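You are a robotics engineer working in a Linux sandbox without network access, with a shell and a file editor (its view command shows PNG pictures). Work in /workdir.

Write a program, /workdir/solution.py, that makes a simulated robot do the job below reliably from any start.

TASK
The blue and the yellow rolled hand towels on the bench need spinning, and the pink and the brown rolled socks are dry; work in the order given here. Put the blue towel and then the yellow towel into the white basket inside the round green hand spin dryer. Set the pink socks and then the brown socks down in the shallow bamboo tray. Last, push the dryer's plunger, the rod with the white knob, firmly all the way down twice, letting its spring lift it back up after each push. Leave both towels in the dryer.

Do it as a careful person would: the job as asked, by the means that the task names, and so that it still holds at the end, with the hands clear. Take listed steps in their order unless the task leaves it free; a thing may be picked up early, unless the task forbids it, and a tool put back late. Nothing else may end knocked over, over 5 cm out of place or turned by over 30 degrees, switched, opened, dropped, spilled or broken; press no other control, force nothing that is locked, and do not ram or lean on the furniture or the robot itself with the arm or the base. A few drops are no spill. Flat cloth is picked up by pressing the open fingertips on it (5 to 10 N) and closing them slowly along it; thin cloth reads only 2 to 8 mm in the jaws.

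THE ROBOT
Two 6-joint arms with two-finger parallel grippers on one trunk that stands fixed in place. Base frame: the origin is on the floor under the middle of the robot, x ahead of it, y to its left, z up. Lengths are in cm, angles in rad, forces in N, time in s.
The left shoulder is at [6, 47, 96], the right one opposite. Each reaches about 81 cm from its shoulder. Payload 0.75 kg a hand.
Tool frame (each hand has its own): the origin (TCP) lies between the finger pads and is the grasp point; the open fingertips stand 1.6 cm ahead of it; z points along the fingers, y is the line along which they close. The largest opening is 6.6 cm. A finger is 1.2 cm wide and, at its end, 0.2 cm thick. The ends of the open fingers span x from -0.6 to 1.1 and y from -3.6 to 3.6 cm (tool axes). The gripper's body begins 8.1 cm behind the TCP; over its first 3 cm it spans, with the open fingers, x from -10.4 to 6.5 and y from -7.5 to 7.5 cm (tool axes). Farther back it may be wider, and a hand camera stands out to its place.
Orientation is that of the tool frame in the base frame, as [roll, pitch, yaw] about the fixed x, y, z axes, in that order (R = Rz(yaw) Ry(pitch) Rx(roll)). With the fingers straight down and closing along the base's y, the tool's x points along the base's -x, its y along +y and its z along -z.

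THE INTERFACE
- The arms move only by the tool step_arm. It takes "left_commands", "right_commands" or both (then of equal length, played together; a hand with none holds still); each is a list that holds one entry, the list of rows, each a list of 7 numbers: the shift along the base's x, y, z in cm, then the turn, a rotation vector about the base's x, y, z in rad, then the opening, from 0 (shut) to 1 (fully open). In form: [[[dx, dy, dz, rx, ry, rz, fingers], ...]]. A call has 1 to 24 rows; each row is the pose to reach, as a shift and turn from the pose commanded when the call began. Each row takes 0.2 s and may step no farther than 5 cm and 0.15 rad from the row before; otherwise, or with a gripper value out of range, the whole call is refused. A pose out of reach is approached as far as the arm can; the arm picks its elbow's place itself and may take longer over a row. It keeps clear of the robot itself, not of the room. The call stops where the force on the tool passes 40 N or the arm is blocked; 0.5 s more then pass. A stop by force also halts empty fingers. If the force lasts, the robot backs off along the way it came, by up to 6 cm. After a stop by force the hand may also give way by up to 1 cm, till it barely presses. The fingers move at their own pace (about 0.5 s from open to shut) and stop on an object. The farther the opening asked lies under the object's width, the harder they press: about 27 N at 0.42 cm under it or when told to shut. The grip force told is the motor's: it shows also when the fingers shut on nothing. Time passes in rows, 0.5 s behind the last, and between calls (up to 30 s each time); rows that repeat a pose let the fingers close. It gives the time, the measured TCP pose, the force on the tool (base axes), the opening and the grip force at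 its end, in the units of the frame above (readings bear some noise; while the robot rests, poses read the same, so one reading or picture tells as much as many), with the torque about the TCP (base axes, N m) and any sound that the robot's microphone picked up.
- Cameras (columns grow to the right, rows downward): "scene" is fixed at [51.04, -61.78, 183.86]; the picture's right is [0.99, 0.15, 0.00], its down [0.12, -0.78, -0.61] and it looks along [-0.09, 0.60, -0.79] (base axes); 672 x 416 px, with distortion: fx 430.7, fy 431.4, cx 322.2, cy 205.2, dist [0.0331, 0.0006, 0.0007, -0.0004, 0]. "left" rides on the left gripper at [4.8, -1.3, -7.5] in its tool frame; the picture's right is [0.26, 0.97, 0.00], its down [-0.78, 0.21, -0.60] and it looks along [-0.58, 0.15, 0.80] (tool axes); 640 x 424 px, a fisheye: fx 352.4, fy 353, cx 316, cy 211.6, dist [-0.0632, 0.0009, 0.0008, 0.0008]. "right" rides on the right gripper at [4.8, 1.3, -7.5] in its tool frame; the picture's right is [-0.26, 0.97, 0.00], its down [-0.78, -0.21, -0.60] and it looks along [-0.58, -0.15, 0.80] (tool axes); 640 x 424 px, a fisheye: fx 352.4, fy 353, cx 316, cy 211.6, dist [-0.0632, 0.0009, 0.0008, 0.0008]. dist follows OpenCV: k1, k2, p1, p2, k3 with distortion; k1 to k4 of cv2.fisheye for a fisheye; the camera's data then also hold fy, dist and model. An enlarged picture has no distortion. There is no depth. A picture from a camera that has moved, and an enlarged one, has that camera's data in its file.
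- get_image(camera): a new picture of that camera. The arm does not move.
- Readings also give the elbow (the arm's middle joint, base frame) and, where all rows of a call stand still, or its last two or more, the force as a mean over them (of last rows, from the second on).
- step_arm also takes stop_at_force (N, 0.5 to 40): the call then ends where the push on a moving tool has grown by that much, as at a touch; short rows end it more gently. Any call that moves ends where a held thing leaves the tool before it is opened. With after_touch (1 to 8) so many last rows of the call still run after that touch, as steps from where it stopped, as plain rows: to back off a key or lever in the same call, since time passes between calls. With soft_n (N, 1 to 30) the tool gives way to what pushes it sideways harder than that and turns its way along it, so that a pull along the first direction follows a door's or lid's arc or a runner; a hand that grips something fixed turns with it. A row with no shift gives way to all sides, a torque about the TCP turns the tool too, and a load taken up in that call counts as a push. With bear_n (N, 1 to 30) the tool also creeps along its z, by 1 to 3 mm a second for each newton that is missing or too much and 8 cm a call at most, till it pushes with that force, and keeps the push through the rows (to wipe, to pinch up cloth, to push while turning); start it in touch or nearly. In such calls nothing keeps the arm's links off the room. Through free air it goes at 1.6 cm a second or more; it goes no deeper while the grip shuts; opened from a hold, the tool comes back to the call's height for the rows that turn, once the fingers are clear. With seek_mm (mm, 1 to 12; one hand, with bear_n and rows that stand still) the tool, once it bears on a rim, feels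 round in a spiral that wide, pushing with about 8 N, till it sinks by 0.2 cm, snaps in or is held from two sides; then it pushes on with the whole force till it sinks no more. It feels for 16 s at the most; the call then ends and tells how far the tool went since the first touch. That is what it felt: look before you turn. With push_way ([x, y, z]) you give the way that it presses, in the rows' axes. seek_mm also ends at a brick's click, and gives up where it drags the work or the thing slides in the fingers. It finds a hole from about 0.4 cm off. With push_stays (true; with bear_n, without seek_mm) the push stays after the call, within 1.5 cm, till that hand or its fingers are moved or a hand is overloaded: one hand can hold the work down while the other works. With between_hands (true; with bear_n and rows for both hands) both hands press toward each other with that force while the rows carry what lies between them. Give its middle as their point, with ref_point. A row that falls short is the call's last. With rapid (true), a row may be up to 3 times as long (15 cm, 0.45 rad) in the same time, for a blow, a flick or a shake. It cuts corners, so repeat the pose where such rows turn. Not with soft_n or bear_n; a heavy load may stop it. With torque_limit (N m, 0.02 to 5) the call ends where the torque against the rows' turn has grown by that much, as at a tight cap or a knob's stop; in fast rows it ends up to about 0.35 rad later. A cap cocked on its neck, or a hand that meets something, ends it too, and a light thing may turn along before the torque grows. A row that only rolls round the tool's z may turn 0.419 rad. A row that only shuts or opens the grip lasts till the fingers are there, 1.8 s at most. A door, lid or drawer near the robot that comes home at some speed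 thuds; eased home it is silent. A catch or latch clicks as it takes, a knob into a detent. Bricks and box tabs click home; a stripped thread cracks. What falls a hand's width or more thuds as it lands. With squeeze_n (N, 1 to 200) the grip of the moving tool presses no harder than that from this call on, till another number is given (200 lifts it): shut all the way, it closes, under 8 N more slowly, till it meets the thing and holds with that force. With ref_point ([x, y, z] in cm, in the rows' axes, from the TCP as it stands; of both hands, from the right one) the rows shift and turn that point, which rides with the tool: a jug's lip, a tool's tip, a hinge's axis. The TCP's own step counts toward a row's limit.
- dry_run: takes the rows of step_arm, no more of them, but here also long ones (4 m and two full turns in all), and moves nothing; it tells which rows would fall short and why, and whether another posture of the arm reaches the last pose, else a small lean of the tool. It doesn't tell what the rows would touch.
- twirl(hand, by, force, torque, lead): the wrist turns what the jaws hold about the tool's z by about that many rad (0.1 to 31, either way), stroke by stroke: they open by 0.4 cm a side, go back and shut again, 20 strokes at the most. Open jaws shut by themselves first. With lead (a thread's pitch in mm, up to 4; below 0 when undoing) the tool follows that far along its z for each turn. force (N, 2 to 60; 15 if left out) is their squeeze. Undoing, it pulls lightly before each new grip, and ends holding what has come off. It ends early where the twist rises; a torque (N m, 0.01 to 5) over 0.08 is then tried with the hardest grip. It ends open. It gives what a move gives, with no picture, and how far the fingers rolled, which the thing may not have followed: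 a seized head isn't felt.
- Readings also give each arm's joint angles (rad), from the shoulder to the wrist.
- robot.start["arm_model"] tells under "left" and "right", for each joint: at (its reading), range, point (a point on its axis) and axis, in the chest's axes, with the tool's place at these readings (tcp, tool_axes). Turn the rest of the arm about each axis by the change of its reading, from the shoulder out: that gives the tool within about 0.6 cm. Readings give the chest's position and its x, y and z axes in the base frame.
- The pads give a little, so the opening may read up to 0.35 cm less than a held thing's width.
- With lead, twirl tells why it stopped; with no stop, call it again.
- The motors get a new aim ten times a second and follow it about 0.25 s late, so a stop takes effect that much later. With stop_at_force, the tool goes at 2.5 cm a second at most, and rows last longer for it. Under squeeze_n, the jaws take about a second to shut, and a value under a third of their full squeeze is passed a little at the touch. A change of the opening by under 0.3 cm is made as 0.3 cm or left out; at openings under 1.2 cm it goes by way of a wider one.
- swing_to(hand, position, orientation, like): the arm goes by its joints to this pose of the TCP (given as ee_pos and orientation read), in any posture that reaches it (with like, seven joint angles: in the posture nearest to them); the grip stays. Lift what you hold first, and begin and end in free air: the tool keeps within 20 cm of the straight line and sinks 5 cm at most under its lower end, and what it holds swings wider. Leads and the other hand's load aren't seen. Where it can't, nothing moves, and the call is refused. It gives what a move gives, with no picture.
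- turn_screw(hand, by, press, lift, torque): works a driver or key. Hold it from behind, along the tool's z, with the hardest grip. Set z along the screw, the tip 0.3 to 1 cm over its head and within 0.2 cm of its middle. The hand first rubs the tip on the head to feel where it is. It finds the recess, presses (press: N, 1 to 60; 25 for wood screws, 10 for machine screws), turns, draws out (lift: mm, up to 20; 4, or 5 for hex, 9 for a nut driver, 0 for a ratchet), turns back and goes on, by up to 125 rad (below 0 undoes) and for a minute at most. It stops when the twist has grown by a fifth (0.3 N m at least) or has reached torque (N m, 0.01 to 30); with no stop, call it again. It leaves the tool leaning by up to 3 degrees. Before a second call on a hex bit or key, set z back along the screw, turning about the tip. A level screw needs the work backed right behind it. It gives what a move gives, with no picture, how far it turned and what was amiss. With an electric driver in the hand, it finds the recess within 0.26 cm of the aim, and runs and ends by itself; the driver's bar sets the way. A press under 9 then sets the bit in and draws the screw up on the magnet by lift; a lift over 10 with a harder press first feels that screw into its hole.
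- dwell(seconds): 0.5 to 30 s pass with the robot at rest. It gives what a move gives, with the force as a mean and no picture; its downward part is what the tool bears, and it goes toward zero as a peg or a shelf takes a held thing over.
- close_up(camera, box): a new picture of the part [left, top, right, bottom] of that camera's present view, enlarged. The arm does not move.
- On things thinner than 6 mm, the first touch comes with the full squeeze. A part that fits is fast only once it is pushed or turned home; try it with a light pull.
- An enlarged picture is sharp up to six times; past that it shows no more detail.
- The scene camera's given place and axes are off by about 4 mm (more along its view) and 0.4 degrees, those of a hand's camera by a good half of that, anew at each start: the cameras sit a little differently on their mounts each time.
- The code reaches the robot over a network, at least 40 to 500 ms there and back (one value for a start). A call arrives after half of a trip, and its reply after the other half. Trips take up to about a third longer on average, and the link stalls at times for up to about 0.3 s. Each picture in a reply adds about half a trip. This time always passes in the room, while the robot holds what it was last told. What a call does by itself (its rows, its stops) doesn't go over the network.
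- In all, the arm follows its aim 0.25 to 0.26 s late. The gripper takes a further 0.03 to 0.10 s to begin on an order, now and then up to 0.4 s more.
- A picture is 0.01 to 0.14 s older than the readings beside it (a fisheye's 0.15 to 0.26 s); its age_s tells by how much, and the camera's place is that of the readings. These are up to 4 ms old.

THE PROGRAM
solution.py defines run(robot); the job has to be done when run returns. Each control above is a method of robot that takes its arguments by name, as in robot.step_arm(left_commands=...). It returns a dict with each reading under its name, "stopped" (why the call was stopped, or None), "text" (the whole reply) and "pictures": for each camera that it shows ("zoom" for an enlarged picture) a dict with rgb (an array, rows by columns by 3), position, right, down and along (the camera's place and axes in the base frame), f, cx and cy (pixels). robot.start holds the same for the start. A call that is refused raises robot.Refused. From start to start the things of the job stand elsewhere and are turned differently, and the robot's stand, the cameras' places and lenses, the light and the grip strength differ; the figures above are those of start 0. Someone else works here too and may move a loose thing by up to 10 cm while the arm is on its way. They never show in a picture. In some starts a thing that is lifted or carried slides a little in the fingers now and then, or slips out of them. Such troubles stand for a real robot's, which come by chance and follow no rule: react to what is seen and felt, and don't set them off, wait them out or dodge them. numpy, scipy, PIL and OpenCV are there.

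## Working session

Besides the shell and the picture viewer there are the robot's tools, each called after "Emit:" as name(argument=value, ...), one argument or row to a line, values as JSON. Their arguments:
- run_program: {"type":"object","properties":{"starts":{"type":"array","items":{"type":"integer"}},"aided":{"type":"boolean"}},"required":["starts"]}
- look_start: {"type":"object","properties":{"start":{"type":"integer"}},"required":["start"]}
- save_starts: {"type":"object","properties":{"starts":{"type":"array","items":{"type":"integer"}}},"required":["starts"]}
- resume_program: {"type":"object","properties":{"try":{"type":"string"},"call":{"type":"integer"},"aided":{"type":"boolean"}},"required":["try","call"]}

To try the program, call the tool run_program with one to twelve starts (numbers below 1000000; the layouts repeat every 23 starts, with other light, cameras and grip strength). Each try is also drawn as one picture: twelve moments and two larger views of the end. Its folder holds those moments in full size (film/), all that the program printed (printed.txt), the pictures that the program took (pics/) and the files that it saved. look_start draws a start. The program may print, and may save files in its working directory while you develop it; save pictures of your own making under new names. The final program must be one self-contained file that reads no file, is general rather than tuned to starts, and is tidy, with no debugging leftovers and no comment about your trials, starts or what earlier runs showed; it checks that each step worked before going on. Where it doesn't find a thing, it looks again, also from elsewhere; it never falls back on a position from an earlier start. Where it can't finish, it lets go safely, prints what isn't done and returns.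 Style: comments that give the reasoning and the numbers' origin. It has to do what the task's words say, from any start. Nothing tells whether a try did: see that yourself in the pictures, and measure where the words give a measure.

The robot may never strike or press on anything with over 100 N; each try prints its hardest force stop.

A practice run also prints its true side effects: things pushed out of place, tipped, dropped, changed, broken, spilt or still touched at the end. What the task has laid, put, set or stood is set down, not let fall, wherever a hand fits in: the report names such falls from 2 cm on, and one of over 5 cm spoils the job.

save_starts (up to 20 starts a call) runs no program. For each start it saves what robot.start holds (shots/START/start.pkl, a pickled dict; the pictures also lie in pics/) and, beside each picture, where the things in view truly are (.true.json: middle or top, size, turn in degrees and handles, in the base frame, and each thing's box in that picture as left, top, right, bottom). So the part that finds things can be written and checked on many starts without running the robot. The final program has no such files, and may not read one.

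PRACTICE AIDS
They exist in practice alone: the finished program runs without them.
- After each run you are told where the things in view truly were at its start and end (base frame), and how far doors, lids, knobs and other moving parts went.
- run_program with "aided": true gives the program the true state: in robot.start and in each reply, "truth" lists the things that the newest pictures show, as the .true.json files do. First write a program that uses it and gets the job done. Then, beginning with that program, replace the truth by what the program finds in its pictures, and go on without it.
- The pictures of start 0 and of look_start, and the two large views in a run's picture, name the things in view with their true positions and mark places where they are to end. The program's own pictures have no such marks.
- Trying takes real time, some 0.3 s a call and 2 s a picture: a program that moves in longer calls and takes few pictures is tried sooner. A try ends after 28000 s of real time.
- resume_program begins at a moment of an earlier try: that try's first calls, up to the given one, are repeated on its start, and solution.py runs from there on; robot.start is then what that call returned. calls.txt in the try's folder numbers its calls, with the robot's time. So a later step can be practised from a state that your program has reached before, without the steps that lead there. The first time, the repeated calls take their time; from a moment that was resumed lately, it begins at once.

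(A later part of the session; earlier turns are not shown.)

```bash
cd /workdir/dev; cat src/60_job.py
```

```text
# ---------------------------------------------------------------- what is known about the bench

TOWELS, SOCKS = ("blue", "yellow"), ("pink", "brown")
# How far a hand may truly be from where it is thought to be: x, y, z, and turns about them.
# At first this includes the scene camera's error, since all places are kept in that camera's terms.
FIRST_DOUBT = np.array([1.5, 1.5, 0.5, 0.06, 0.06, 0.06])
NEW_POSTURE_DOUBT = np.array([0.6, 0.6, 0.4, 0.04, 0.04, 0.04])
SAME_POSTURE_DOUBT = np.array([0.3, 0.3, 0.2, 0.015, 0.015, 0.015])
BEARINGS = np.radians(np.arange(360.0))
CLEAR_SHARE = 0.6       # with less of a roll in view, its place along its axis is unsure
CLEAR_TRAY = 0.72       # the tray's edges score 0.8 and more, the bench's grain 0.65 at most


def apart(first, second):
    return np.linalg.norm((first - second)[:2])


def well_seen(point, camera):
    """From afar and at a flat angle, a hand's camera can't tell how far off a thing is."""
    distance = np.linalg.norm(point - camera)
    return distance < 20 or distance < min(60, 2.4 * (camera[2] - point[2]))


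class Bench:
    """Where the things are, kept up to date from the pictures."""

    def __init__(self, link, arms):
        self.link, self.arms = link, arms
        self.overview = self.tub = self.tray = self.between = None
        self.plunger_votes = np.zeros(len(BEARINGS))
        self.rolls, self.unsure = {}, set(ROLL_SIZE)

    @property
    def plunger_bearing(self):
        return BEARINGS[self.plunger_votes.argmax()]

    @property
    def knob_top(self):
        return np.append(self.tub.centre[:2], KNOB_TOP) + PLUNGER_OFFSET * heading(self.plunger_bearing)

    @property
    def tray_middle(self):
        return np.append(self.tray[:2], TRAY_FLOOR)

    @property
    def basket_middle(self):
        return np.append(self.tub.centre[:2], BASKET_FLOOR)

    def loose_colours(self):
        return [colour for colour in ROLL_SIZE if all(arm.colour != colour for arm in self.arms)]

    def obstacles(self, arm=None, without=None, knob=True):
        """What stands in the way; with an arm given, the other arm too unless it is at home."""
        others = [other for other in self.arms if arm not in (None, other) and not other.at_home]
        spheres = (others[0].body().centres(others[0].joints), others[0].body().radii) if others else None
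        # A finger may brush a roll that lies in the basket or the tray, so such a roll counts as thinner.
        rolls = [Cylinder(roll.centre, roll.axis, roll.radius - 0.7 * self.in_place(colour), roll.half)
                 for colour, roll in self.rolls.items() if colour in self.loose_colours() and colour != without]
        return Obstacles(self.tub.centre, self.plunger_bearing, self.tray, rolls, spheres, knob)

    def in_place(self, colour):
        if colour in self.unsure or colour not in self.loose_colours():
            return False
        roll = self.rolls[colour]
        if colour in TOWELS:
            return apart(roll.centre, self.tub.centre) < BASKET_FLOOR_RADIUS
        ends = roll.centre + np.outer([1, -1], roll.half * roll.axis) - self.tray_middle
        return bool((np.abs(ends @ about(2, self.tray[2]))[:, :2] < TRAY_HALF - 0.3).all())

    def site(self, colour):
        """Where this roll belongs."""
        pair, middle, reach = (TOWELS, self.basket_middle, 5.5) if colour in TOWELS else (SOCKS, self.tray_middle, 6.5)
        return SimpleNamespace(middle=middle, reach=reach, empty=not any(map(self.in_place, pair)),
                               entry=TUB_TOP + 5 if colour in TOWELS else TRAY_TOP + 10)

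    def note_free_stretch(self):
        """The bench between tub and tray. It starts 4 cm before the tub's axis, well behind the front edge."""
        middle = np.array([self.tub.centre[0] + 8, (self.tub.centre[1] + self.tray[1]) / 2, BENCH_Z])
        self.between = SimpleNamespace(middle=middle, reach=12, empty=False, entry=BENCH_Z + 11)

    def scene_picture(self, middle=None, span=0):
        """A new picture from the fixed camera; enlarged to a square of the bench, if one is given."""
        if middle is None:
            self.overview = Picture(self.link.call("get_image", camera="scene")["pictures"]["scene"])
            return self.overview
        corners = self.overview.project(middle + span * np.array([[1, 1, 0], [1, -1, 0], [-1, 1, 0], [-1, -1, 0]]))
        box = np.concatenate([corners.min(0), corners.max(0)]).clip(0, np.tile(self.overview.size, 2))
        return Picture(self.link.call("close_up", camera="scene", box=box.round().tolist())["pictures"]["zoom"])

    def hand_picture(self, arm):
        picture = Picture(self.link.call("get_image", camera=arm.side)["pictures"][arm.side])
        position, axes, _, _ = forward(arm.side, arm.joints)
        picture.hide_fingers(position, axes, arm.width)
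        picture.shift(position, arm.shift, Rotation.from_matrix(arm.twist).as_rotvec())
        return picture

    def note_tub(self, picture):
        tub, share = find_tub(picture)
        if tub is not None and (self.tub is None or (share > 0.4 and apart(tub.centre, self.tub.centre) > 2)):
            self.unsure.update(colour for colour in TOWELS if self.in_place(colour))
            self.tub, self.plunger_votes = tub, 0.3 * self.plunger_votes
            self.note_plunger(picture)

    def note_plunger(self, picture):
        self.plunger_votes += np.maximum(plunger_agreement(picture, self.tub, BEARINGS), 0) ** 2

    def note_tray(self, picture, middle, span):
        tray, strength = find_tray(picture, middle, span, 0.25 if span < 30 else 0.35)
        if strength > CLEAR_TRAY:
            if self.tray is not None and apart(tray, self.tray) > 2.5:
                self.unsure.update(colour for colour in SOCKS if self.in_place(colour))
            self.tray = tray
        return strength > CLEAR_TRAY

    def sight_rolls(self, picture):
        """The rolls in a picture, without poor sightings that contradict what is known."""
        sightings = {}
        for colour in self.loose_colours():
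            known = self.rolls.get(colour)
            seen = find_roll(picture, colour, self.tub, known)
            if seen and (colour in self.unsure or seen.share > CLEAR_SHARE or apart(seen.roll.centre, known.centre) < 3):
                sightings[colour] = seen
        return sightings

    def note_rolls(self, picture, sightings, placed):
        for colour in self.loose_colours():
            if colour in placed:
                self.rolls[colour] = placed[colour]
                if sightings[colour].share > CLEAR_SHARE:
                    self.unsure.discard(colour)
            elif colour not in sightings and colour not in self.unsure:
                body = self.rolls[colour]
                if picture.sample(picture.masks["wood"], roll_spheres(body.centre, body.axis, 3, body.half)).all():
                    self.unsure.add(colour)

    def glance(self):
        """Check with the scene camera whether someone has moved anything."""
        picture = self.scene_picture((self.basket_middle + self.tray_middle) / 2, 42)
        self.note_tub(picture)
        sightings = self.sight_rolls(picture)
        # A hand's camera measures better, so only what is new is taken from this one.
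        self.note_rolls(picture, sightings, {
            colour: seen.roll for colour, seen in sightings.items()
            if colour in self.unsure or apart(seen.roll.centre, self.rolls[colour].centre) > 3})
        return picture

    def look(self, arm, doubt=NEW_POSTURE_DOUBT):
        """Take a hand's picture, correct the hand's pose and the rolls' places by it, and tell which were seen."""
        if not arm.corrections:
            doubt = FIRST_DOUBT
        elif doubt is NEW_POSTURE_DOUBT:
            arm.recall_correction()
        picture, pivot = self.hand_picture(arm), arm.pose[0]
        sightings = {colour: seen for colour, seen in self.sight_rolls(picture).items()
                     if well_seen(seen.roll.centre, picture.origin)}
        marks = {colour: roll for colour, roll in self.rolls.items() if colour not in self.unsure}
        offset, twist, placed = register(picture, pivot, self.tub, marks, sightings, doubt)
        arm.shift, arm.twist = arm.shift + offset, turn(twist) @ arm.twist
        if not arm.colour:          # a held roll fills most of the picture
            arm.corrections.append((arm.joints, arm.shift, arm.twist))
        picture.shift(pivot, offset, twist)
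        self.note_rolls(picture, sightings, placed)
        return picture, set(sightings)


# ---------------------------------------------------------------- the job

ATTEMPTS = 7
# In cm a row. The basket is geared to about 11 rad/s for each cm/s of the plunger: this gives some 300 turns
# a minute, and from 400 on the towels would climb its wall.
PUSH_PACE = 0.6


class Job:
    def __init__(self, robot):
        self.link = Link(robot)
        self.arms = [Arm(self.link, side) for side in SIDES]
        self.bench = Bench(self.link, self.arms)
        self.views = []             # what was looked at lately, and along which ray
        self.pushes = 0
        # The arm that best lays the present roll in its place, and the cost of passing the roll to it.
        self.taker, self.relay_cost, self.relayed = None, RELAY_COST, np.inf

    def other(self, arm):
        return self.arms[1 - self.arms.index(arm)]

    def holder(self):
        return next((arm for arm in self.arms if arm.colour), None)

    def go_home(self, arm):
        if not arm.at_home:
            arm.travel(arm.home, self.bench.obstacles(arm))

    def travel(self, arm, pose):
        """Bring a hand to a pose, with the other arm out of the way."""
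        self.go_home(self.other(arm))
        if not arm.colour:
            arm.opening = OPENING
        arm.travel_to(pose, self.bench.obstacles(arm))

    def inspect(self, target, arm=None):
        """Look at a place from above, with the given arm or the better placed one, from a new direction."""
        tried = [ray for place, ray in self.views if apart(place, target) < 8]
        arm, view = min(((arm, plan_view(arm, target, self.bench.tub, self.bench.obstacles(), tried))
                         for arm in ([arm] if arm else self.arms)), key=lambda option: option[1].cost)
        self.views.append((target, view.ray))
        self.travel(arm, view.pose)
        return self.bench.look(arm)[0]

    def survey(self):
        """Find the dryer and the tray; if the scene camera doesn't show them, the hands look round."""
        bench, everywhere = self.bench, np.array([50.0, 15.0, BENCH_Z])

        def pictures():
            yield bench.scene_picture()
            yield bench.scene_picture(everywhere, 50)
            # At their home height the hands pass over all that stands on the bench.
            for swing in (0.0, 0.5, 0.9, 0.0):
                for arm in self.arms:
                    inward = np.array([-swing * np.sign(SHOULDER[arm.side][1]), 0, 0, 0, 0, 0])
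                    arm.follow(np.linspace(arm.joints, arm.home + inward, 20), 3.5)
                    yield bench.hand_picture(arm)
                yield bench.scene_picture(everywhere, 50)

        for picture in pictures():
            bench.note_tub(picture)
            if bench.tray is None:
                bench.note_tray(picture, everywhere, 45)
            if bench.tub is not None and bench.tray is not None:
                bench.note_plunger(bench.glance())
                bench.note_free_stretch()
                return
        raise Setback("the dryer or the tray is nowhere to be seen")

    def locate(self, colour):
        """Make sure of a roll's place: by the scene camera, else from above its last place and all over the bench."""
        bench = self.bench
        bench.glance()
        between = bench.between.middle
        places = [None, None, between, bench.basket_middle, None, bench.tray_middle - [15, 0, 0],
                  between + [15, 0, 0], None, between - [15, 0, 0]]
        for place in places:
            if colour not in bench.unsure:
                return
            if place is not None or colour in bench.rolls:
                self.inspect(bench.rolls[colour].centre if place is None else place)
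        if colour in bench.unsure:
            raise Setback(f"the {colour} roll is nowhere to be seen")

    def check_in(self, arm):
        """Before an arm first goes near anything, its camera finds out where the hand truly is. Tells if it just did."""
        if arm.corrections:
            return False
        tub, tray = self.bench.basket_middle, self.bench.tray_middle
        target = tub + UP * 10 if arm.side == "right" else (tub + 2 * tray) / 3 - [8, 0, 0]
        self.bench.note_plunger(self.inspect(target, arm))
        return True

    def laying_cost(self, arm, colour, hold=Hold(0.0, 0.2, 0.0)):
        """What it would cost this arm to lay the roll down where it belongs."""
        return plan_release(arm, colour, hold, self.bench.site(colour), self.bench.obstacles(without=colour)).cost

    def choose_grasp(self, colour):
        """The arm and grasp that bring the roll to its place best, if need be by way of a second grasp."""
        roll, obstacles = self.bench.rolls[colour], self.bench.obstacles(without=colour)
        laying = {arm: self.laying_cost(arm, colour) for arm in self.arms}
        self.taker = min(laying, key=laying.get)
        if laying[self.taker] > HOPELESS:
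            raise Setback(f"no hand reaches the {colour} roll's place")
        self.relayed = self.relay_cost + laying[self.taker]
        grasps = [(arm, plan_grasp(arm, roll, obstacles, bearing(roll.axis) + flip))
                  for arm in self.arms for flip in (0, np.pi)]
        grasps.sort(key=lambda option: option[1].cost)
        best, least = grasps[0], np.inf
        for arm, grasp in grasps:
            # Of two like grasps, the one that needs less turning of the wrist is quicker.
            total = grasp.cost + 0.1 * abs(arm.body().joints_for(*grasp.pose)[0][5] - arm.joints[5])
            if grasp.cost < HOPELESS and total + laying[self.taker] < least:
                direct = self.laying_cost(arm, colour, grasp.hold) if laying[arm] < self.relayed else np.inf
                if total + min(direct, self.relayed) < least:
                    best, least = (arm, grasp), total + min(direct, self.relayed)
        return best

    def look_again(self, arm, colour, doubt):
        """Measure a roll that the hand is about to touch; gives how far it is from where it was thought to be."""
        before = self.bench.rolls[colour]
        if colour not in self.bench.look(arm, doubt)[1]:
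            self.bench.unsure.add(colour)
            raise Setback(f"the {colour} roll is no longer there")
        roll = self.bench.rolls[colour]
        if apart(roll.centre, before.centre) > 3 or abs(roll.axis @ before.axis) < 0.9:
            raise Setback(f"the {colour} roll lies otherwise than planned")
        return apart(roll.centre, before.centre)

    def rake(self, colour):
        """Draw a roll nearer that is too far off for a sure grasp; tell whether there was a way."""
        bench = self.bench
        arm, plan = min(((arm, plan_rake(arm, bench.rolls[colour], bench.obstacles(without=colour))) for arm in self.arms),
                        key=lambda option: option[1].cost)
        if plan.cost > HOPELESS:
            return False
        self.check_in(arm)
        self.travel(arm, plan.hover)
        for doubt in (NEW_POSTURE_DOUBT, SAME_POSTURE_DOUBT):
            self.look_again(arm, colour, doubt)
        plan = plan_rake(arm, bench.rolls[colour], bench.obstacles(without=colour), plan.values)
        arm.opening = PRODDING_WIDTH
        bench.unsure.add(colour)
        arm.settle_at(plan.above, 0.7)
        arm.settle_at(plan.start, 0.5)
        arm.move_to(plan.end, 1.0)
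        arm.move_to((plan.end[0] + UP * 6, plan.end[1]))
        return True

    def pick(self, colour, arm, grasp):
        bench = self.bench
        self.travel(arm, grasp.hover)
        # The hand looks from there and again with its fingertips 1 cm from the roll, until two looks agree.
        for looks in range(5):
            error = self.look_again(arm, colour, SAME_POSTURE_DOUBT if looks else NEW_POSTURE_DOUBT)
            grasp = plan_grasp(arm, bench.rolls[colour], bench.obstacles(without=colour), grasp.way, grasp.values)
            if grasp.cost > HOPELESS:
                raise Setback(f"the {colour} roll has no room for the fingers")
            if looks and error < 0.6:
                break
            arm.move_to(grasp.poised)
        else:
            raise Setback(f"the {colour} roll doesn't lie still")
        if apart(arm.pose[0], grasp.poised[0]) > 0.6:
            arm.move_to(grasp.poised)
        if not arm.settle_at(grasp.pose, 0.5) and np.linalg.norm(arm.pose[0] - grasp.pose[0]) > 1.2:
            raise Setback(f"the fingers don't get round the {colour} roll")
        if np.linalg.norm(grasp.shut[0] - grasp.pose[0]) > 0.4:
            # Sprung lightly against the bench, the lower finger stays there while the upper one comes down.
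            arm.move_to(grasp.shut)
        arm.colour, arm.hold = colour, grasp.hold
        arm.set_fingers(0.0)
        self.check_hold(arm)
        arm.move_to(grasp.hover, 2.0)
        self.check_hold(arm)

    def check_hold(self, arm):
        """Squeezed, a roll keeps a third of its width at least; empty fingers shut all the way."""
        if arm.colour and arm.width < 0.2 * ROLL_SIZE[arm.colour][0]:
            colour, arm.colour = arm.colour, None
            self.bench.rolls[colour] = lying_roll(colour, arm.pose[0], bearing(arm.pose[1][:, 0]))
            self.bench.unsure.add(colour)
            raise Setback(f"the {colour} roll isn't in the fingers")

    def lay_down(self, arm, release):
        """Lower the held roll onto its floor, open there, and rise clear of it."""
        colour = arm.colour
        if release.cost > HOPELESS:
            raise Setback(f"the place for the {colour} roll isn't free")
        arm.travel_to(release.above, self.bench.obstacles(arm), 2.0)
        self.check_hold(arm)
        if not arm.settle_at(release.pose, 0.6) and arm.pose[0][2] > release.pose[0][2] + 1.5:
            raise Setback(f"something is in the {colour} roll's way")
        arm.set_fingers(release_width(colour))
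        arm.colour, self.bench.rolls[colour] = None, release.roll
        arm.move_to(release.above)

    def put_down(self, arm):
        """Lay the held roll where it belongs; where this grasp is too awkward for that, on the bench for a new one."""
        bench, colour = self.bench, arm.colour
        site = bench.site(colour)
        release = plan_release(arm, colour, arm.hold, site, bench.obstacles())
        if release.cost > min(self.relayed, HOPELESS):
            relay = plan_relay(arm, self.taker, colour, arm.hold, bench.between, bench.obstacles())
            if relay.cost < HOPELESS and self.relayed + relay.cost < release.cost:
                self.travel(arm, plan_entry(arm, relay, bench.between.entry, bench.obstacles()))
                bench.glance()
                bench.look(arm)
                self.lay_down(arm, plan_relay(arm, self.taker, colour, arm.hold, bench.between, bench.obstacles(), relay.values))
                self.relay_cost *= 4
                return
        if release.cost > HOPELESS:
            raise Setback(f"the {arm.side} hand can't lay the {colour} roll down")
        self.travel(arm, plan_entry(arm, release, site.entry, bench.obstacles()))
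        picture = bench.glance()
        if colour in SOCKS:
            bench.note_tray(picture, site.middle, 24)
        bench.look(arm)
        if apart(bench.site(colour).middle, site.middle) > 3:
            raise Setback(f"the {colour} roll's place has been moved")
        self.lay_down(arm, plan_release(arm, colour, arm.hold, bench.site(colour), bench.obstacles(), release.values))
        bench.unsure.add(colour)
        if colour in TOWELS:
            arm.travel_to(plan_entry(arm, release, site.entry, bench.obstacles()), bench.obstacles(arm), 2.5)
        picture = self.inspect(site.middle, arm)
        if colour in SOCKS:
            bench.note_tray(picture, site.middle, 24)

    def deliver(self, colour):
        """Carry a roll from wherever it is until it is seen in its place."""
        bench = self.bench
        for rounds in range(8):
            if not self.holder():
                self.locate(colour)
                if colour in SOCKS and not bench.in_place(colour):
                    bench.note_tray(bench.scene_picture(bench.tray_middle, 26), bench.tray_middle, 24)
                if bench.in_place(colour):
                    return
                arm, grasp = self.choose_grasp(colour)
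                if grasp.shallow and rounds < 4 and self.rake(colour):
                    continue
                if grasp.cost > HOPELESS:
                    raise Setback(f"no hand gets round the {colour} roll")
                if self.check_in(arm):
                    arm, grasp = self.choose_grasp(colour)
                self.pick(colour, arm, grasp)
            self.put_down(self.holder())
        raise Setback(f"the {colour} roll doesn't stay in its place")

    def find_knob(self, arm):
        """The knob's top as the hand's camera sees it; it has to be all the way up."""
        picture, _ = self.bench.look(arm)
        line = np.arange(-4, 4.1, 0.25)
        places = self.bench.knob_top + np.stack(np.meshgrid(line, line, [0.0, -2.5, -5.0]), -1).reshape(-1, 3)
        scores = knob_agreement(picture, places)
        top = peak(places, scores)
        if scores.max() < 0.4 or top[2] < KNOB_TOP - 1.5:
            raise Setback("the plunger's knob isn't seen at its rest")
        return np.append(top[:2], KNOB_TOP)

    def push_down(self, arm, top, axes):
        """One stroke: down until the plunger's stop halts the hand."""
        touching = drawn_back(top, axes, FINGERTIP)[0]
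        arm.set_fingers(PRODDING_WIDTH)
        arm.settle_at((touching + UP * 1.2, axes), 0.5)
        depth = touching[2] - arm.pose[0][2]
        # The spring holds the soft arm back by 1 to 2 cm, so the first stretch ends short of the stop.
        step = PLUNGER_TRAVEL - depth
        for _ in range(12):
            try:
                arm.press_down(step, PUSH_PACE)
            except Setback:
                # A stop by force lets the hand give way, so it is judged by the depth before it.
                if depth + step > PLUNGER_TRAVEL - 0.8 and depth > PLUNGER_TRAVEL / 2:
                    return
                break
            before, depth = depth, touching[2] - arm.pose[0][2]
            if depth - before < 0.35 * step and depth > PLUNGER_TRAVEL - 1.2:
                return
            if depth > PLUNGER_TRAVEL + 1.5:
                break
            # Each further 0.5 cm of command is about 5 N more, and is followed unless the stop is reached.
            step = np.clip(PLUNGER_TRAVEL - 0.5 - depth, 0.5, 1.2)
        raise Setback("the plunger wasn't pushed to its stop")

    def pump(self):
        bench = self.bench
        bench.glance()
        arm, plan = min(((arm, plan_push(arm, bench.knob_top, bench.obstacles(knob=False))) for arm in self.arms),
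                        key=lambda option: option[1].cost)
        if plan.cost > HOPELESS:
            raise Setback("no hand reaches the plunger")
        self.check_in(arm)
        self.travel(arm, drawn_back(bench.knob_top + UP * 5, plan.axes, FINGERTIP))
        top = self.find_knob(arm)
        while self.pushes < 2:
            self.push_down(arm, top, plan.axes)
            self.pushes += 1
            arm.settle_at(drawn_back(top + UP * 5, plan.axes, FINGERTIP), 1.5)
            arm.set_fingers(OPENING)
            top = self.find_knob(arm)

    def recover(self):
        """After a setback: learn whether a held roll is still there, and draw the hands back from what they are near."""
        holder = self.holder()
        for arm in sorted(self.arms, key=lambda arm: arm is holder):
            try:
                arm.set_fingers(0.0 if arm.colour else max(arm.opening, 5.2))
                self.check_hold(arm)
            except Setback as setback:
                print(setback)
            body = arm.body()
            if self.bench.tub is not None and self.bench.tray is not None and not arm.at_home:
                obstacles = self.bench.obstacles(arm)
                ways_out = [arm.pose, drawn_back(*arm.pose, 5), (arm.pose[0] + UP * 5, arm.pose[1])]
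                arm.move_to(min(ways_out, key=lambda pose: body.cost_at(*pose, obstacles, HOVERING_ROOM)))

    def persist(self, step, *arguments):
        """Try a step again until it works; tell whether it did."""
        self.views, self.relay_cost = [], RELAY_COST
        for attempt in range(ATTEMPTS):
            try:
                if attempt:
                    self.recover()
                step(*arguments)
                return True
            except Setback as setback:
                print(f"{step.__name__} {' '.join(arguments)}: {setback}")
        return False

    def withdraw(self):
        """Lay down on the bench whatever is still held, and bring both hands home."""
        bench, arm = self.bench, self.holder()
        if arm:
            self.go_home(self.other(arm))
            self.lay_down(arm, plan_release(arm, arm.colour, arm.hold, bench.between, bench.obstacles()))
        for arm in self.arms:
            self.go_home(arm)

    def work(self):
        """Do the steps in their order, and give the first one that failed."""
        bench = self.bench
        if not self.persist(self.survey):
            return "anything: the dryer or the tray wasn't found"
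        # The second round costs nothing unless a roll has been moved since it was put away.
        for colour in 2 * (*TOWELS, *SOCKS):
            if not bench.in_place(colour) and not self.persist(self.deliver, colour):
                return f"putting the {colour} roll away, and all that follows it"
        if not self.persist(self.pump):
            return f"the plunger's two pushes ({self.pushes} made)"
        self.persist(bench.glance)
        for colour in ROLL_SIZE:
            if not (colour in bench.unsure or bench.in_place(colour) or self.persist(self.deliver, colour)):
                return f"putting back the {colour} roll, which has left its place"
        return None


def run(robot):
    job = Job(robot)
    undone = job.work()
    if job.bench.tub is not None and job.bench.tray is not None:
        job.persist(job.withdraw)
    print(f"Not done: {undone}." if undone else "Done.")
```

```bash
cd /workdir/dev; cat src/30_model.py src/40_plan.py
```

```text
# ---------------------------------------------------------------- the arms' geometry

SIDES = ("left", "right")
OPENING, FINGERTIP = 6.6, 1.6
CAMERA = {"left": np.array([4.8, -1.3, -7.5]), "right": np.array([4.8, 1.3, -7.5])}      # in the tool frame
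# Link lengths and joint ranges as robot.start["arm_model"] gives them. The upper arm is cranked
# by CRANK, so the elbow is straight at that angle; it is kept 0.22 rad short of straight.
SHOULDER = {"left": np.array([6.0, 47.0, 96.0]), "right": np.array([6.0, -47.0, 96.0])}
UPPER_ARM, FOREARM, WRIST_TO_TCP, CRANK = 30.59, 30.0, 19.97, 0.196
JOINT_LOW = np.array([-2.0, -1.2, CRANK + 0.22, -2.6, 0.25, -2.95])     # joint 5: clear of the wrist's singularity
JOINT_HIGH = np.array([2.0, 1.17, 2.6, 2.6, 2.12, 2.95])


def forward(side, joints):
    """The TCP, the tool's axes, the wrist and the elbow, for an array of joint angles."""
    q = np.moveaxis(np.asarray(joints, float), -1, 0)
    waist = about(2, q[0])
    elbow = SHOULDER[side] + UPPER_ARM * (waist @ about(1, q[1] + CRANK))[..., 2]
    forearm = waist @ about(1, q[1] + q[2]) @ about(2, q[3])
    wrist = elbow + FOREARM * forearm[..., 2]
    axes = forearm @ about(1, q[4]) @ about(2, q[5])
    return wrist + WRIST_TO_TCP * axes[..., 2], axes, wrist, elbow


def inverse(side, position, axes):
    """Joint angles with the elbow up, and by how much (cm, or tenths of a rad) the pose is beyond the arm."""
    wrist = position - WRIST_TO_TCP * axes[..., 2] - SHOULDER[side]
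    span = np.linalg.norm(wrist, axis=-1)
    bend = np.arccos(np.clip((span ** 2 - UPPER_ARM ** 2 - FOREARM ** 2) / (2 * UPPER_ARM * FOREARM), -1, 1))
    waist = bearing(wrist)
    shoulder = (np.arccos(wrist[..., 2] / span) - CRANK
                - np.arctan2(FOREARM * np.sin(bend), UPPER_ARM + FOREARM * np.cos(bend)))
    rest = np.swapaxes(about(2, waist) @ about(1, shoulder + bend + CRANK), -1, -2) @ axes
    joints = np.stack([waist, shoulder, bend + CRANK, np.arctan2(rest[..., 1, 2], rest[..., 0, 2]),
                       np.arccos(np.clip(rest[..., 2, 2], -1, 1)),
                       np.arctan2(rest[..., 2, 1], -rest[..., 2, 0])], -1)
    beyond = np.abs(joints - np.clip(joints, JOINT_LOW, JOINT_HIGH)).sum(-1)
    return joints, 10 * beyond + np.maximum(span - UPPER_ARM - FOREARM, 0)


def finger_spheres(width):
    """Spheres (x, y, z, radius in the tool frame) that cover both fingers, measured from their outline."""
    one = np.array([[0.25, 0.1, 1.15, 0.5], [0.2, 0.3, 0.0, 0.8], [0.1, 0.5, -1.4, 1.1],
                    [-0.8, 0.8, -3.2, 1.1], [0.8, 0.8, -3.2, 1.1], [-1.6, 1.0, -5.3, 1.3], [1.6, 1.0, -5.3, 1.3]])
    one[:, 1] += width / 2
    return np.concatenate([one, one * [1, -1, 1, 1]])


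def palm_spheres(side):
    """The same for the rail, the motors, the camera block (at -x) and the fisheye (at +x)."""
    rail = [[0, y, -8.2, 2.0] for y in (-6.0, -3.5, 3.5, 6.0)]
    return np.array(rail + [[0, 0, -9.8, 3.4], [0, 0, -12.5, 3.6], [0, 0, -15.5, 4.0],
                            [-4.8, 0, -12.0, 1.8], [-8.6, -0.9, -11.6, 2.5], [-8.6, 0.9, -11.6, 2.5],
                            [5.3, 1.4 if side == "right" else -1.4, -8.2, 1.4]])


class Body:
    """One arm as spheres: the roll that it holds (given in the tool frame), fingers, palm and links."""

    FOREARM_RADII = np.array([3.6, 3.5, 3.6, 4.0, 3.8, 3.2, 3.0, 3.0, 3.4, 4.0])    # from the wrist back

    def __init__(self, arm, width, load=None):
        self.side, self.shift, self.twist, self.easy_bend = arm.side, arm.shift, arm.twist, arm.easy_bend
        held = np.zeros((0, 4)) if load is None else np.insert(
            roll_spheres(load.centre, load.axis, load.radius, load.half), 3, load.radius, axis=1)
        hand = np.concatenate([held, finger_spheres(width), palm_spheres(arm.side)])
        self.local = hand[:, :3]
        self.radii = np.concatenate([hand[:, 3], self.FOREARM_RADII, [3.5, 3.5]]).astype(np.float32)
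        # 0 for the roll, 1 for the fingers, 2 for the rest.
        self.part = np.searchsorted([len(held), len(held) + 14], np.arange(len(self.radii)), "right")

    def joints_for(self, position, axes):
        return inverse(self.side, position - self.shift, self.twist.T @ axes)

    def centres(self, joints):
        tcp, axes, _, elbow = forward(self.side, joints)
        tcp, axes, elbow = (tcp + self.shift)[..., None, :], self.twist @ axes, (elbow + self.shift)[..., None, :]
        wrist = tcp - WRIST_TO_TCP * axes[..., None, :, 2]
        return np.concatenate([
            tcp + self.local @ np.swapaxes(axes, -1, -2),
            wrist + (elbow - wrist) * np.linspace(0, 1, len(self.FOREARM_RADII))[:, None],
            elbow + (SHOULDER[self.side] - elbow) * np.array([[0.2], [0.4]])], -2).astype(np.float32)

    def crowding(self, joints, obstacles, room):
        """A cost for having less than the wanted `room`, and for folding the arm onto itself."""
        centres = self.centres(joints)
        # The camera block stands 8.4 cm ahead of the wrist and 8.6 cm beside the tool's axis.
        bend, roll = joints[..., 4], joints[..., 5]
        block_to_forearm = np.sqrt(np.maximum(
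            8.4 ** 2 + 8.6 ** 2 - np.maximum(-8.4 * np.cos(bend) - 8.6 * np.sin(bend) * np.cos(roll), 0) ** 2, 0))
        hand_to_waist = np.linalg.norm((centres[..., :len(self.local), :] - SHOULDER[self.side])[..., :2], axis=-1)
        return (sum(lack(gaps, wanted[self.part], weight)
                    for gaps, wanted, weight in zip(obstacles.gaps(centres, self.radii), room, (1, 2, 4)))
                + 3 * np.maximum(7.5 - block_to_forearm, 0) ** 2 + np.maximum(16 - hand_to_waist.min(-1), 0) ** 2)

    def cost_at(self, position, axes, obstacles, room):
        joints, excess = self.joints_for(position, axes)
        straightness = np.maximum(self.easy_bend - joints[..., 2], 0)
        return 30 * excess + 10 * straightness ** 2 + self.crowding(joints, obstacles, room)


def roll_spheres(centre, axis, radius, half):
    """The centres of five spheres of the roll's own radius."""
    return centre[..., None, :] + axis[..., None, :] * (half - radius / 2) * np.linspace(-1, 1, 5)[:, None]


def sphere_distance(points, centres, radii):
    """Each point's distance from the nearest of these spheres."""
    squares = ((points ** 2).sum(-1)[..., None] + (centres ** 2).sum(-1)[..., None, :]
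               - 2 * points @ np.swapaxes(centres, -1, -2))
    return (np.sqrt(np.maximum(squares, 0)) - radii).min(-1)


def lack(gaps, wanted, weight):
    """The cost of the worst gap: mild for a tight one, steep for an overlap."""
    return weight * np.maximum(wanted - gaps, 0).max(-1) ** 2 + 15 * np.maximum(np.minimum(wanted, 0) - gaps, 0).max(-1)


class Obstacles:
    """What an arm has to keep clear of, as distances from its spheres."""

    def __init__(self, tub, plunger_bearing, tray, rolls, other_arm=None, knob=True):
        self.tub, self.tray, self.rolls, self.other_arm, self.knob = tub[:2], tray, rolls, other_arm, knob
        self.outward = heading(plunger_bearing)[:2]
        # The appliances stand behind the things of the job, so nothing reaches far past these.
        self.back = max([tub[0] + TUB_RADIUS, tray[0] + TRAY_HALF[1]] + [r.centre[0] for r in rolls]) + 12

    def gaps(self, points, radii):
        """Each sphere's distance from the rigid things, from the light ones, and from the floor under it."""
        x, y, z = points[..., 0] - self.tub[0], points[..., 1] - self.tub[1], points[..., 2]
        r = np.hypot(x, y)
        taper = (BASKET_RADIUS - BASKET_FLOOR_RADIUS) / (BASKET_TOP - BASKET_FLOOR)
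        inner = BASKET_FLOOR_RADIUS + taper * (np.minimum(z, BASKET_TOP) - BASKET_FLOOR) - 0.2
        rigid = np.minimum(corner_distance(np.maximum(inner - r, r - TUB_RADIUS), z - BASKET_TOP),
                           corner_distance(np.abs(r - TUB_RADIUS + 0.3) - 0.3, z - TUB_TOP))
        along, across = x * self.outward[0] + y * self.outward[1], y * self.outward[0] - x * self.outward[1]
        from_rod = np.hypot(along - PLUNGER_OFFSET, across)
        rigid = np.minimum(rigid, corner_distance(from_rod - 1.3 * HOUSING_HALF, z - HOUSING_TOP))
        if self.knob:
            rigid = np.minimum(rigid, corner_distance(from_rod - KNOB_RADIUS, z - KNOB_TOP))
        # The drain spout stands 4.4 cm out of the tub's foot, opposite the plunger.
        spout = corner_distance(np.hypot(along + 15, across) - 2.3, z - BENCH_Z - 4)
        rigid = np.minimum(rigid, self.back - points[..., 0])
        if self.other_arm is not None:
            rigid = np.minimum(rigid, sphere_distance(points, *self.other_arm))
        in_tray = np.abs((points[..., :2] - self.tray[:2]) @ about(2, self.tray[2])[:2, :2]) - TRAY_HALF
        from_edge = corner_distance(in_tray[..., 0], in_tray[..., 1])
        light = np.minimum(spout, corner_distance(np.abs(from_edge + 0.3) - 0.3, z - TRAY_TOP))
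        for roll in self.rolls:
            light = np.minimum(light, roll.distance(points))
        floor = np.where(r < TUB_RADIUS, BASKET_FLOOR, np.where(from_edge < 0, TRAY_FLOOR, BENCH_Z))
        return rigid - radii, light - radii, z - floor - radii


# ---------------------------------------------------------------- planning

# The room wanted from rigid things, light things and the floor (rows) for the held roll, the fingers
# and the rest of the arm (columns). The soft arm stops within 1 cm of its aim and trails by 2 cm on the way.
WORKING_ROOM = np.array([[1.2, 1.2, 3.0], [1.5, 1.0, 1.5], [-9.0, 0.5, 2.0]], np.float32)
GRASPING_ROOM = np.array([[1.2, 1.2, 3.0], [1.5, 1.0, 1.5], [-9.0, 0.4, 1.2]], np.float32)
HOVERING_ROOM = np.array([[2.5, 3.0, 3.0], [2.5, 2.5, 3.0], [3.0, 3.0, 3.0]], np.float32)
TRAVELLING_ROOM = np.array([[3.5, 4.0, 4.0], [3.0, 3.0, 3.0], [3.0, 3.0, 3.0]], np.float32)
LOOKING_ROOM = np.array([[7.0] * 3, [8.0] * 3, [15.0] * 3], np.float32)
HOPELESS = 30.0         # a plan's cost from which it is out of reach or runs into something
RELAY_COST = 4.0        # laying a roll down on the way is worth avoiding at the price of a slightly awkward grasp
PRODDING_WIDTH = 1.5    # the fingers' gap for pushing with both tips; the jaws are slow to set under 1.2 cm
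RANDOM = np.random.default_rng(0)


def minimise(cost, bounds, near=None, count=4000):
    """A random search that narrows around its best samples; `cost` takes one array for each variable.
    With `near`, an earlier plan is only adjusted."""
    low, high = np.array(bounds, float).T
    size = high - low
    if near is None:
        # A third of the samples are drawn toward the middle of the bounds, where the plain solutions lie.
        pull = np.minimum(RANDOM.uniform(0, 3, (count, 1)), 1)
        samples = (low + high) / 2 + pull * size * RANDOM.uniform(-0.5, 0.5, (count, len(low)))
    else:
        samples = np.clip(near + size * 0.04 * RANDOM.normal(size=(300, len(low))), low, high)
        samples[0] = near

    def costs_of(values):
        return cost(*values.T) + (0 if near is None else 30 * (((values - near) / size) ** 2).sum(1))

    costs = costs_of(samples)
    for spread in 0.1 * 0.68 ** np.arange(0 if near is None else 3, 9):
        best = np.argsort(costs)[:16]
        fresh = np.clip(np.repeat(samples[best], 20, 0) + size * spread * RANDOM.normal(size=(320, len(low))), low, high)
        samples, costs = np.concatenate([samples[best], fresh]), np.concatenate([costs[best], costs_of(fresh)])
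    return samples[costs.argmin()], costs.min()


def beyond(value, limit):
    return np.maximum(np.abs(value) - limit, 0)


def drawn_back(position, axes, distance):
    return position - np.asarray(distance)[..., None] * axes[..., 2], axes


class Hold(namedtuple("Hold", "offset rise pitch")):
    """How a roll sits in the fingers: the TCP's offset along its axis and rise above it, and the tool's pitch."""

    def tool_pose(self, centre, frame, lean):
        """The TCP and axes for a roll that runs along the frame's x, with the hand leaning about the roll."""
        frame = frame @ about(0, np.pi + lean)
        offset, rise = np.asarray(self.offset)[..., None], np.asarray(self.rise)[..., None]
        return centre + offset * frame[..., 0] - rise * frame[..., 2], frame @ about(1, self.pitch)

    def load(self, colour):
        """The roll in the tool frame."""
        back = about(1, -self.pitch)
        return Cylinder(back @ [-self.offset, 0, self.rise], back[:, 0], *ROLL_SIZE[colour])


def plan_view(arm, target, tub, obstacles, tried=()):
    """A pose from which the hand's camera looks steeply at a point, from none of the directions tried."""
    body = arm.body()

    def sight(azimuth, slant):
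        return about(2, azimuth) @ about(1, np.pi - slant)

    def pose(azimuth, slant, spin, distance):
        # The fingers leave the picture free around the line 0.45 rad from the tool's z.
        frame = sight(azimuth, slant)
        axes = frame @ about(2, spin) @ about(1, 0.45)
        return target - np.asarray(distance)[..., None] * frame[..., 2] - axes @ CAMERA[arm.side], axes

    def cost(azimuth, slant, spin, distance):
        position, axes = pose(azimuth, slant, spin, distance)
        rays = sight(azimuth, slant)[..., 2]
        total = body.cost_at(position, axes, obstacles, LOOKING_ROOM) + 3 * slant ** 2 + ((distance - 34) / 8) ** 2
        total += 0.3 * ((body.joints_for(position, axes)[0] - arm.joints) ** 2).sum(1)
        if tub.distance(target) > 0:
            behind_tub = tub.distance(target - rays[:, None] * np.arange(8, 40, 4)[:, None]).min(1)
            total += 0.2 * np.maximum(7 - behind_tub, 0) ** 2
        return total + sum(20 * np.maximum(0.6 - np.linalg.norm(rays - ray, axis=1), 0) for ray in tried)

    values, total = minimise(cost, [(-3.5, 3.5), (0, 1.1), (-3.5, 3.5), (26, 55)])
    return SimpleNamespace(cost=total, pose=pose(*values), ray=sight(*values[:2])[:, 2])


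class Grasping:
    """Ways to grasp a lying roll that runs along the bearing `way`."""

    def __init__(self, arm, radius, obstacles):
        self.body, self.obstacles, self.slack = Body(arm, OPENING), obstacles, OPENING / 2 - radius - 0.25

    def poses(self, centre, way, skew, lean, offset, rise, pitch):
        """The poses with the roll squeezed, with the open fingers round it, and over it.

        A leaning hand keeps its lower finger close to the roll, since the bench leaves that finger no other room.
        """
        position, axes = Hold(0, rise, pitch).tool_pose(centre + np.asarray(offset)[..., None] * heading(way),
                                                        about(2, way + skew), lean)
        aside = self.slack * np.clip((np.abs(lean) - 0.25) / 0.4, 0, 1) * np.sign(axes[..., 2, 1])
        around = position + np.asarray(aside)[..., None] * axes[..., 1], axes
        return (position, axes), around, drawn_back(*around, np.minimum(8 / np.abs(axes[..., 2, 2]), 10))

    def cost(self, centre, way, skew, lean, offset, rise, pitch):
        """Best is an upright hand, square to the roll and at its middle."""
        _, around, hover = self.poses(centre, way, skew, lean, offset, rise, pitch)
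        return (self.body.cost_at(*around, self.obstacles, GRASPING_ROOM) + self.body.cost_at(*hover, self.obstacles, WORKING_ROOM)
                + 4 * lean ** 2 + 1.5 * pitch ** 2 + 20 * skew ** 2 + 3 * (rise - 0.2) ** 2 + 0.15 * offset ** 2)


def plan_grasp(arm, roll, obstacles, way, near=None):
    """A grasp across the lying roll, with the tool's x roughly along the bearing `way`."""
    grasping, reach = Grasping(arm, roll.radius, obstacles), roll.half - 1.5
    way = bearing(roll.axis * np.sign(roll.axis @ heading(way)))
    values, total = minimise(lambda *values: grasping.cost(roll.centre, way, *values),
                             [(-0.45, 0.45), (-0.8, 0.8), (-reach, reach), (0, 1.0), (-1.3, 1.3)], near)
    shut, pose, hover = grasping.poses(roll.centre, way, *values)
    hold = Hold(*values[2:])
    clear = roll.radius / max(np.cos(hold.pitch), 0.6) + FINGERTIP + 0.8 - hold.rise
    # Fingertips that hardly get past the roll's axis squeeze it out.
    shallow = FINGERTIP - hold.rise < 0.75 or total > 8
    return SimpleNamespace(cost=total, values=values, way=way, hold=hold, shallow=shallow,
                           shut=shut, pose=pose, poised=drawn_back(*pose, clear), hover=hover)


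def plan_rake(arm, roll, obstacles, near=None):
    """How nearly shut fingers can reach over a far roll, dent its top and draw it toward the arm."""
    body = Body(arm, PRODDING_WIDTH)
    across = np.cross(roll.axis, UP)
    outward = across * np.sign(across @ (roll.centre - SHOULDER[arm.side]))

    def poses(skew, tilt, spin, offset, over, height, stroke):
        axes = about(2, bearing(-outward) + skew) @ about(0, np.pi) @ about(1, -tilt) @ about(2, spin)
        tip = roll.centre + np.stack([offset, over, height], -1) @ [roll.axis, outward, UP]
        start, end = (drawn_back(p, axes, FINGERTIP) for p in (tip, tip - np.multiply.outer(stroke, outward)))
        return drawn_back(*start, 10), (start[0] + UP * 3, axes), start, end

    def cost(skew, tilt, spin, offset, over, height, stroke):
        hover, above, start, end = poses(skew, tilt, spin, offset, over, height, stroke)
        gaps = roll.distance(body.centres(body.joints_for(*start)[0])) - body.radii
        drawn = roll.centre - np.multiply.outer(stroke, outward)
        rigid, light, _ = obstacles.gaps(roll_spheres(drawn, roll.axis, roll.radius, roll.half), roll.radius)
        return (sum(body.cost_at(*pose, obstacles, GRASPING_ROOM) for pose in (hover, above, start, end)) / 2
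                + 20 * (gaps[:, body.part == 1].min(1) + 0.7) ** 2 + lack(gaps[:, body.part == 2], 1.0, 4)
                + lack(rigid, 4.0, 1) + lack(light, 2.0, 2)
                + 2 * height + np.maximum(3 - over, 0) + 0.3 * offset ** 2 + 2 * skew ** 2 + spin ** 2 + 0.5 * (10 - stroke))

    values, total = minimise(cost, [(-1.2, 1.2), (0.2, 1.3), (-1.2, 1.2), (-3.5, 3.5), (1.0, 5.0), (0, 2.5), (3, 10)], near)
    hover, above, start, end = poses(*values)
    return SimpleNamespace(cost=total, values=values, hover=hover, above=above, start=start, end=end)


def release_width(colour):
    """Wide enough to free the roll; a wider hand has less room in the basket."""
    return min(2 * ROLL_SIZE[colour][0] + 1.0, OPENING)


class Laying:
    """Ways to lay a held roll down at (x, y) from a point of a floor.

    The pitch may differ somewhat from the hold's: the roll pivots in the soft pinch as its lower end lands.
    """

    def __init__(self, arm, colour, hold, origin, obstacles):
        self.body, self.hold, self.obstacles = Body(arm, release_width(colour)), hold, obstacles
        self.radius, self.half = ROLL_SIZE[colour]
        self.origin = origin + UP * self.radius

    def centre(self, x, y):
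        return self.origin + np.stack([x, y, 0 * x], -1)

    def poses(self, x, y, yaw, lean, pitch):
        position, axes = self.hold._replace(pitch=pitch).tool_pose(self.centre(x, y) + UP * 0.3, about(2, yaw), lean)
        return (position, axes), (position + UP * 4, axes)

    def cost(self, x, y, yaw, lean, pitch):
        down, above = self.poses(x, y, yaw, lean, pitch)
        rigid, light, _ = self.obstacles.gaps(roll_spheres(self.centre(x, y), heading(yaw), self.radius, self.half),
                                              self.radius)
        pivoting = pitch - self.hold.pitch
        return (self.body.cost_at(*down, self.obstacles, WORKING_ROOM) + 30 * self.body.joints_for(*above)[1]
                + lack(rigid, 1.2, 1) + lack(light, 1.5, 2) + 2 * lean ** 2 + 5 * pivoting ** 2 + 30 * beyond(pivoting, 0.45))

    def best(self, cost, reach, further_bounds, near, count):
        """The plan of least `cost`, which takes the five variables above and further ones."""
        values, total = minimise(cost, [(-reach, reach), (-reach, reach), (-3.5, 3.5), (-0.6, 0.6), (-1.0, 1.0),
                                        *further_bounds], near, count)
        down, above = self.poses(*values[:5])
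        return SimpleNamespace(cost=total, values=values, pose=down, above=above,
                               roll=Cylinder(self.centre(*values[:2]), heading(values[2]), self.radius, self.half))


def plan_release(arm, colour, hold, site, obstacles, near=None):
    """Where and how to lay a held roll down within a site; the first of a pair leaves a place beside it."""
    laying = Laying(arm, colour, hold, site.middle, obstacles)

    def cost(x, y, yaw, lean, pitch, next_lean):
        total = laying.cost(x, y, yaw, lean, pitch)
        if site.empty:
            across = y * np.cos(yaw) - x * np.sin(yaw)
            beside = laying.cost(x + 2 * across * np.sin(yaw), y - 2 * across * np.cos(yaw), yaw, next_lean, pitch)
            total = (total + beside) / 2 + 4 * np.maximum(laying.radius + 1.1 - np.abs(across), 0) ** 2
        return total + 0.02 * (x ** 2 + y ** 2)

    return laying.best(cost, site.reach, [(-0.6, 0.6)], near, 4000)


def plan_relay(giver, taker, colour, hold, site, obstacles, near=None):
    """Where on the bench one hand can lay a held roll down so that the `taker` gets a good grasp on it."""
    laying = Laying(giver, colour, hold, site.middle, obstacles)
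    grasping = Grasping(taker, laying.radius, obstacles)

    def cost(x, y, yaw, lean, pitch, flip, taker_lean, offset, taker_pitch):
        centre = laying.centre(x, y)
        total = (laying.cost(x, y, yaw, lean, pitch)
                 + grasping.cost(centre, yaw + np.pi * (flip > 0), 0, taker_lean, offset, 0.2, taker_pitch))
        # The roll may land a little off, and a steeply pitched hand has little room in the basket.
        light = obstacles.gaps(roll_spheres(centre, heading(yaw), laying.radius, laying.half), laying.radius)[1]
        return total + lack(light, 3.0, 0.5) + 6 * beyond(taker_pitch, 0.5) ** 2

    return laying.best(cost, site.reach, [(-1, 1), (-0.6, 0.6), (-3, 3), (-1.0, 1.0)], near, 12000)


def plan_entry(arm, release, height, obstacles):
    """A pose at about this height over the place of release, turned as little from it as the reach allows."""
    body = arm.body()

    def pose(x, y, z, rx, ry):
        return (np.stack([x, y, z], -1) + [*release.pose[0][:2], height],
                about(0, rx) @ about(1, ry) @ release.pose[1])

    def cost(x, y, z, rx, ry):
        return (body.cost_at(*pose(x, y, z, rx, ry), obstacles, HOVERING_ROOM)
                + 0.05 * (x ** 2 + y ** 2) + 0.2 * z ** 2 + 5 * (rx ** 2 + ry ** 2))

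    return pose(*minimise(cost, [(-8, 8), (-8, 8), (-2, 5), (-0.9, 0.9), (-0.9, 0.9)], count=1000)[0])


def plan_push(arm, knob_top, obstacles):
    """The tool's axes for pushing the knob down with both fingertips, which have to be level for that."""
    body = Body(arm, PRODDING_WIDTH)

    def axes_for(yaw, pitch):
        return about(2, yaw) @ about(0, np.pi) @ about(1, pitch)

    def cost(yaw, pitch):
        axes = axes_for(yaw, pitch)
        total = sum(body.cost_at(*drawn_back(knob_top + UP * height, axes, FINGERTIP), obstacles, WORKING_ROOM)
                    for height in (5, -PLUNGER_TRAVEL))
        joints = body.joints_for(*drawn_back(knob_top, axes, FINGERTIP))[0]
        return total + 6 * pitch ** 2 + 0.1 * ((joints - arm.joints) ** 2).sum(1)

    values, total = minimise(cost, [(-3.5, 3.5), (-0.9, 0.9)], count=1000)
    return SimpleNamespace(cost=total, axes=axes_for(*values))


def plan_route(body, start, goal, obstacles):
    """Joint angles along a short curve that keeps clear of things, and the deepest overlap on it.

    The curve is the straight one in the joints, bent at its first and its last third.
    """
    def curve(bends, count):
        t = np.linspace(0, 1, count)[:, None]
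        return np.clip(start + (goal - start) * t + 6.75 * t * (1 - t) * (
            bends[..., None, :6] * (1 - t) + bends[..., None, 6:] * t),
            np.minimum(JOINT_LOW, start), np.maximum(JOINT_HIGH, start))

    def cost(*bends, count=16):
        joints = curve(np.stack(bends, -1), count)
        lengths = (np.linalg.norm(np.diff(forward(body.side, joints)[0], axis=1), axis=-1)
                   + 5 * np.linalg.norm(np.diff(joints, axis=1), axis=-1))
        crowding = body.crowding(joints, obstacles, TRAVELLING_ROOM)
        return (lengths * (0.25 + (crowding[:, 1:] + crowding[:, :-1]) / 2)).sum(1) + 3 * np.square(bends).sum(0)

    bends = np.zeros(12)
    if body.crowding(curve(bends, 30), obstacles, TRAVELLING_ROOM).max() > 0.3:
        limits = np.array([0.3, 0.5, 0.6, 0.4, 0.6, 0.4] * 2)
        # The search samples each curve coarsely, so its result has to hold up on finer samples.
        options = np.linspace(0, 1, 5)[:, None] * minimise(cost, np.stack([-limits, limits], 1), count=1000)[0]
        bends = options[cost(*options.T, count=60).argmin()]
    joints = curve(bends, 60)
    gaps = np.min(obstacles.gaps(body.centres(joints), body.radii), axis=(0, 2))
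    return joints, max(min(gaps[0], gaps[-1], 0) - gaps.min(), 0)
```

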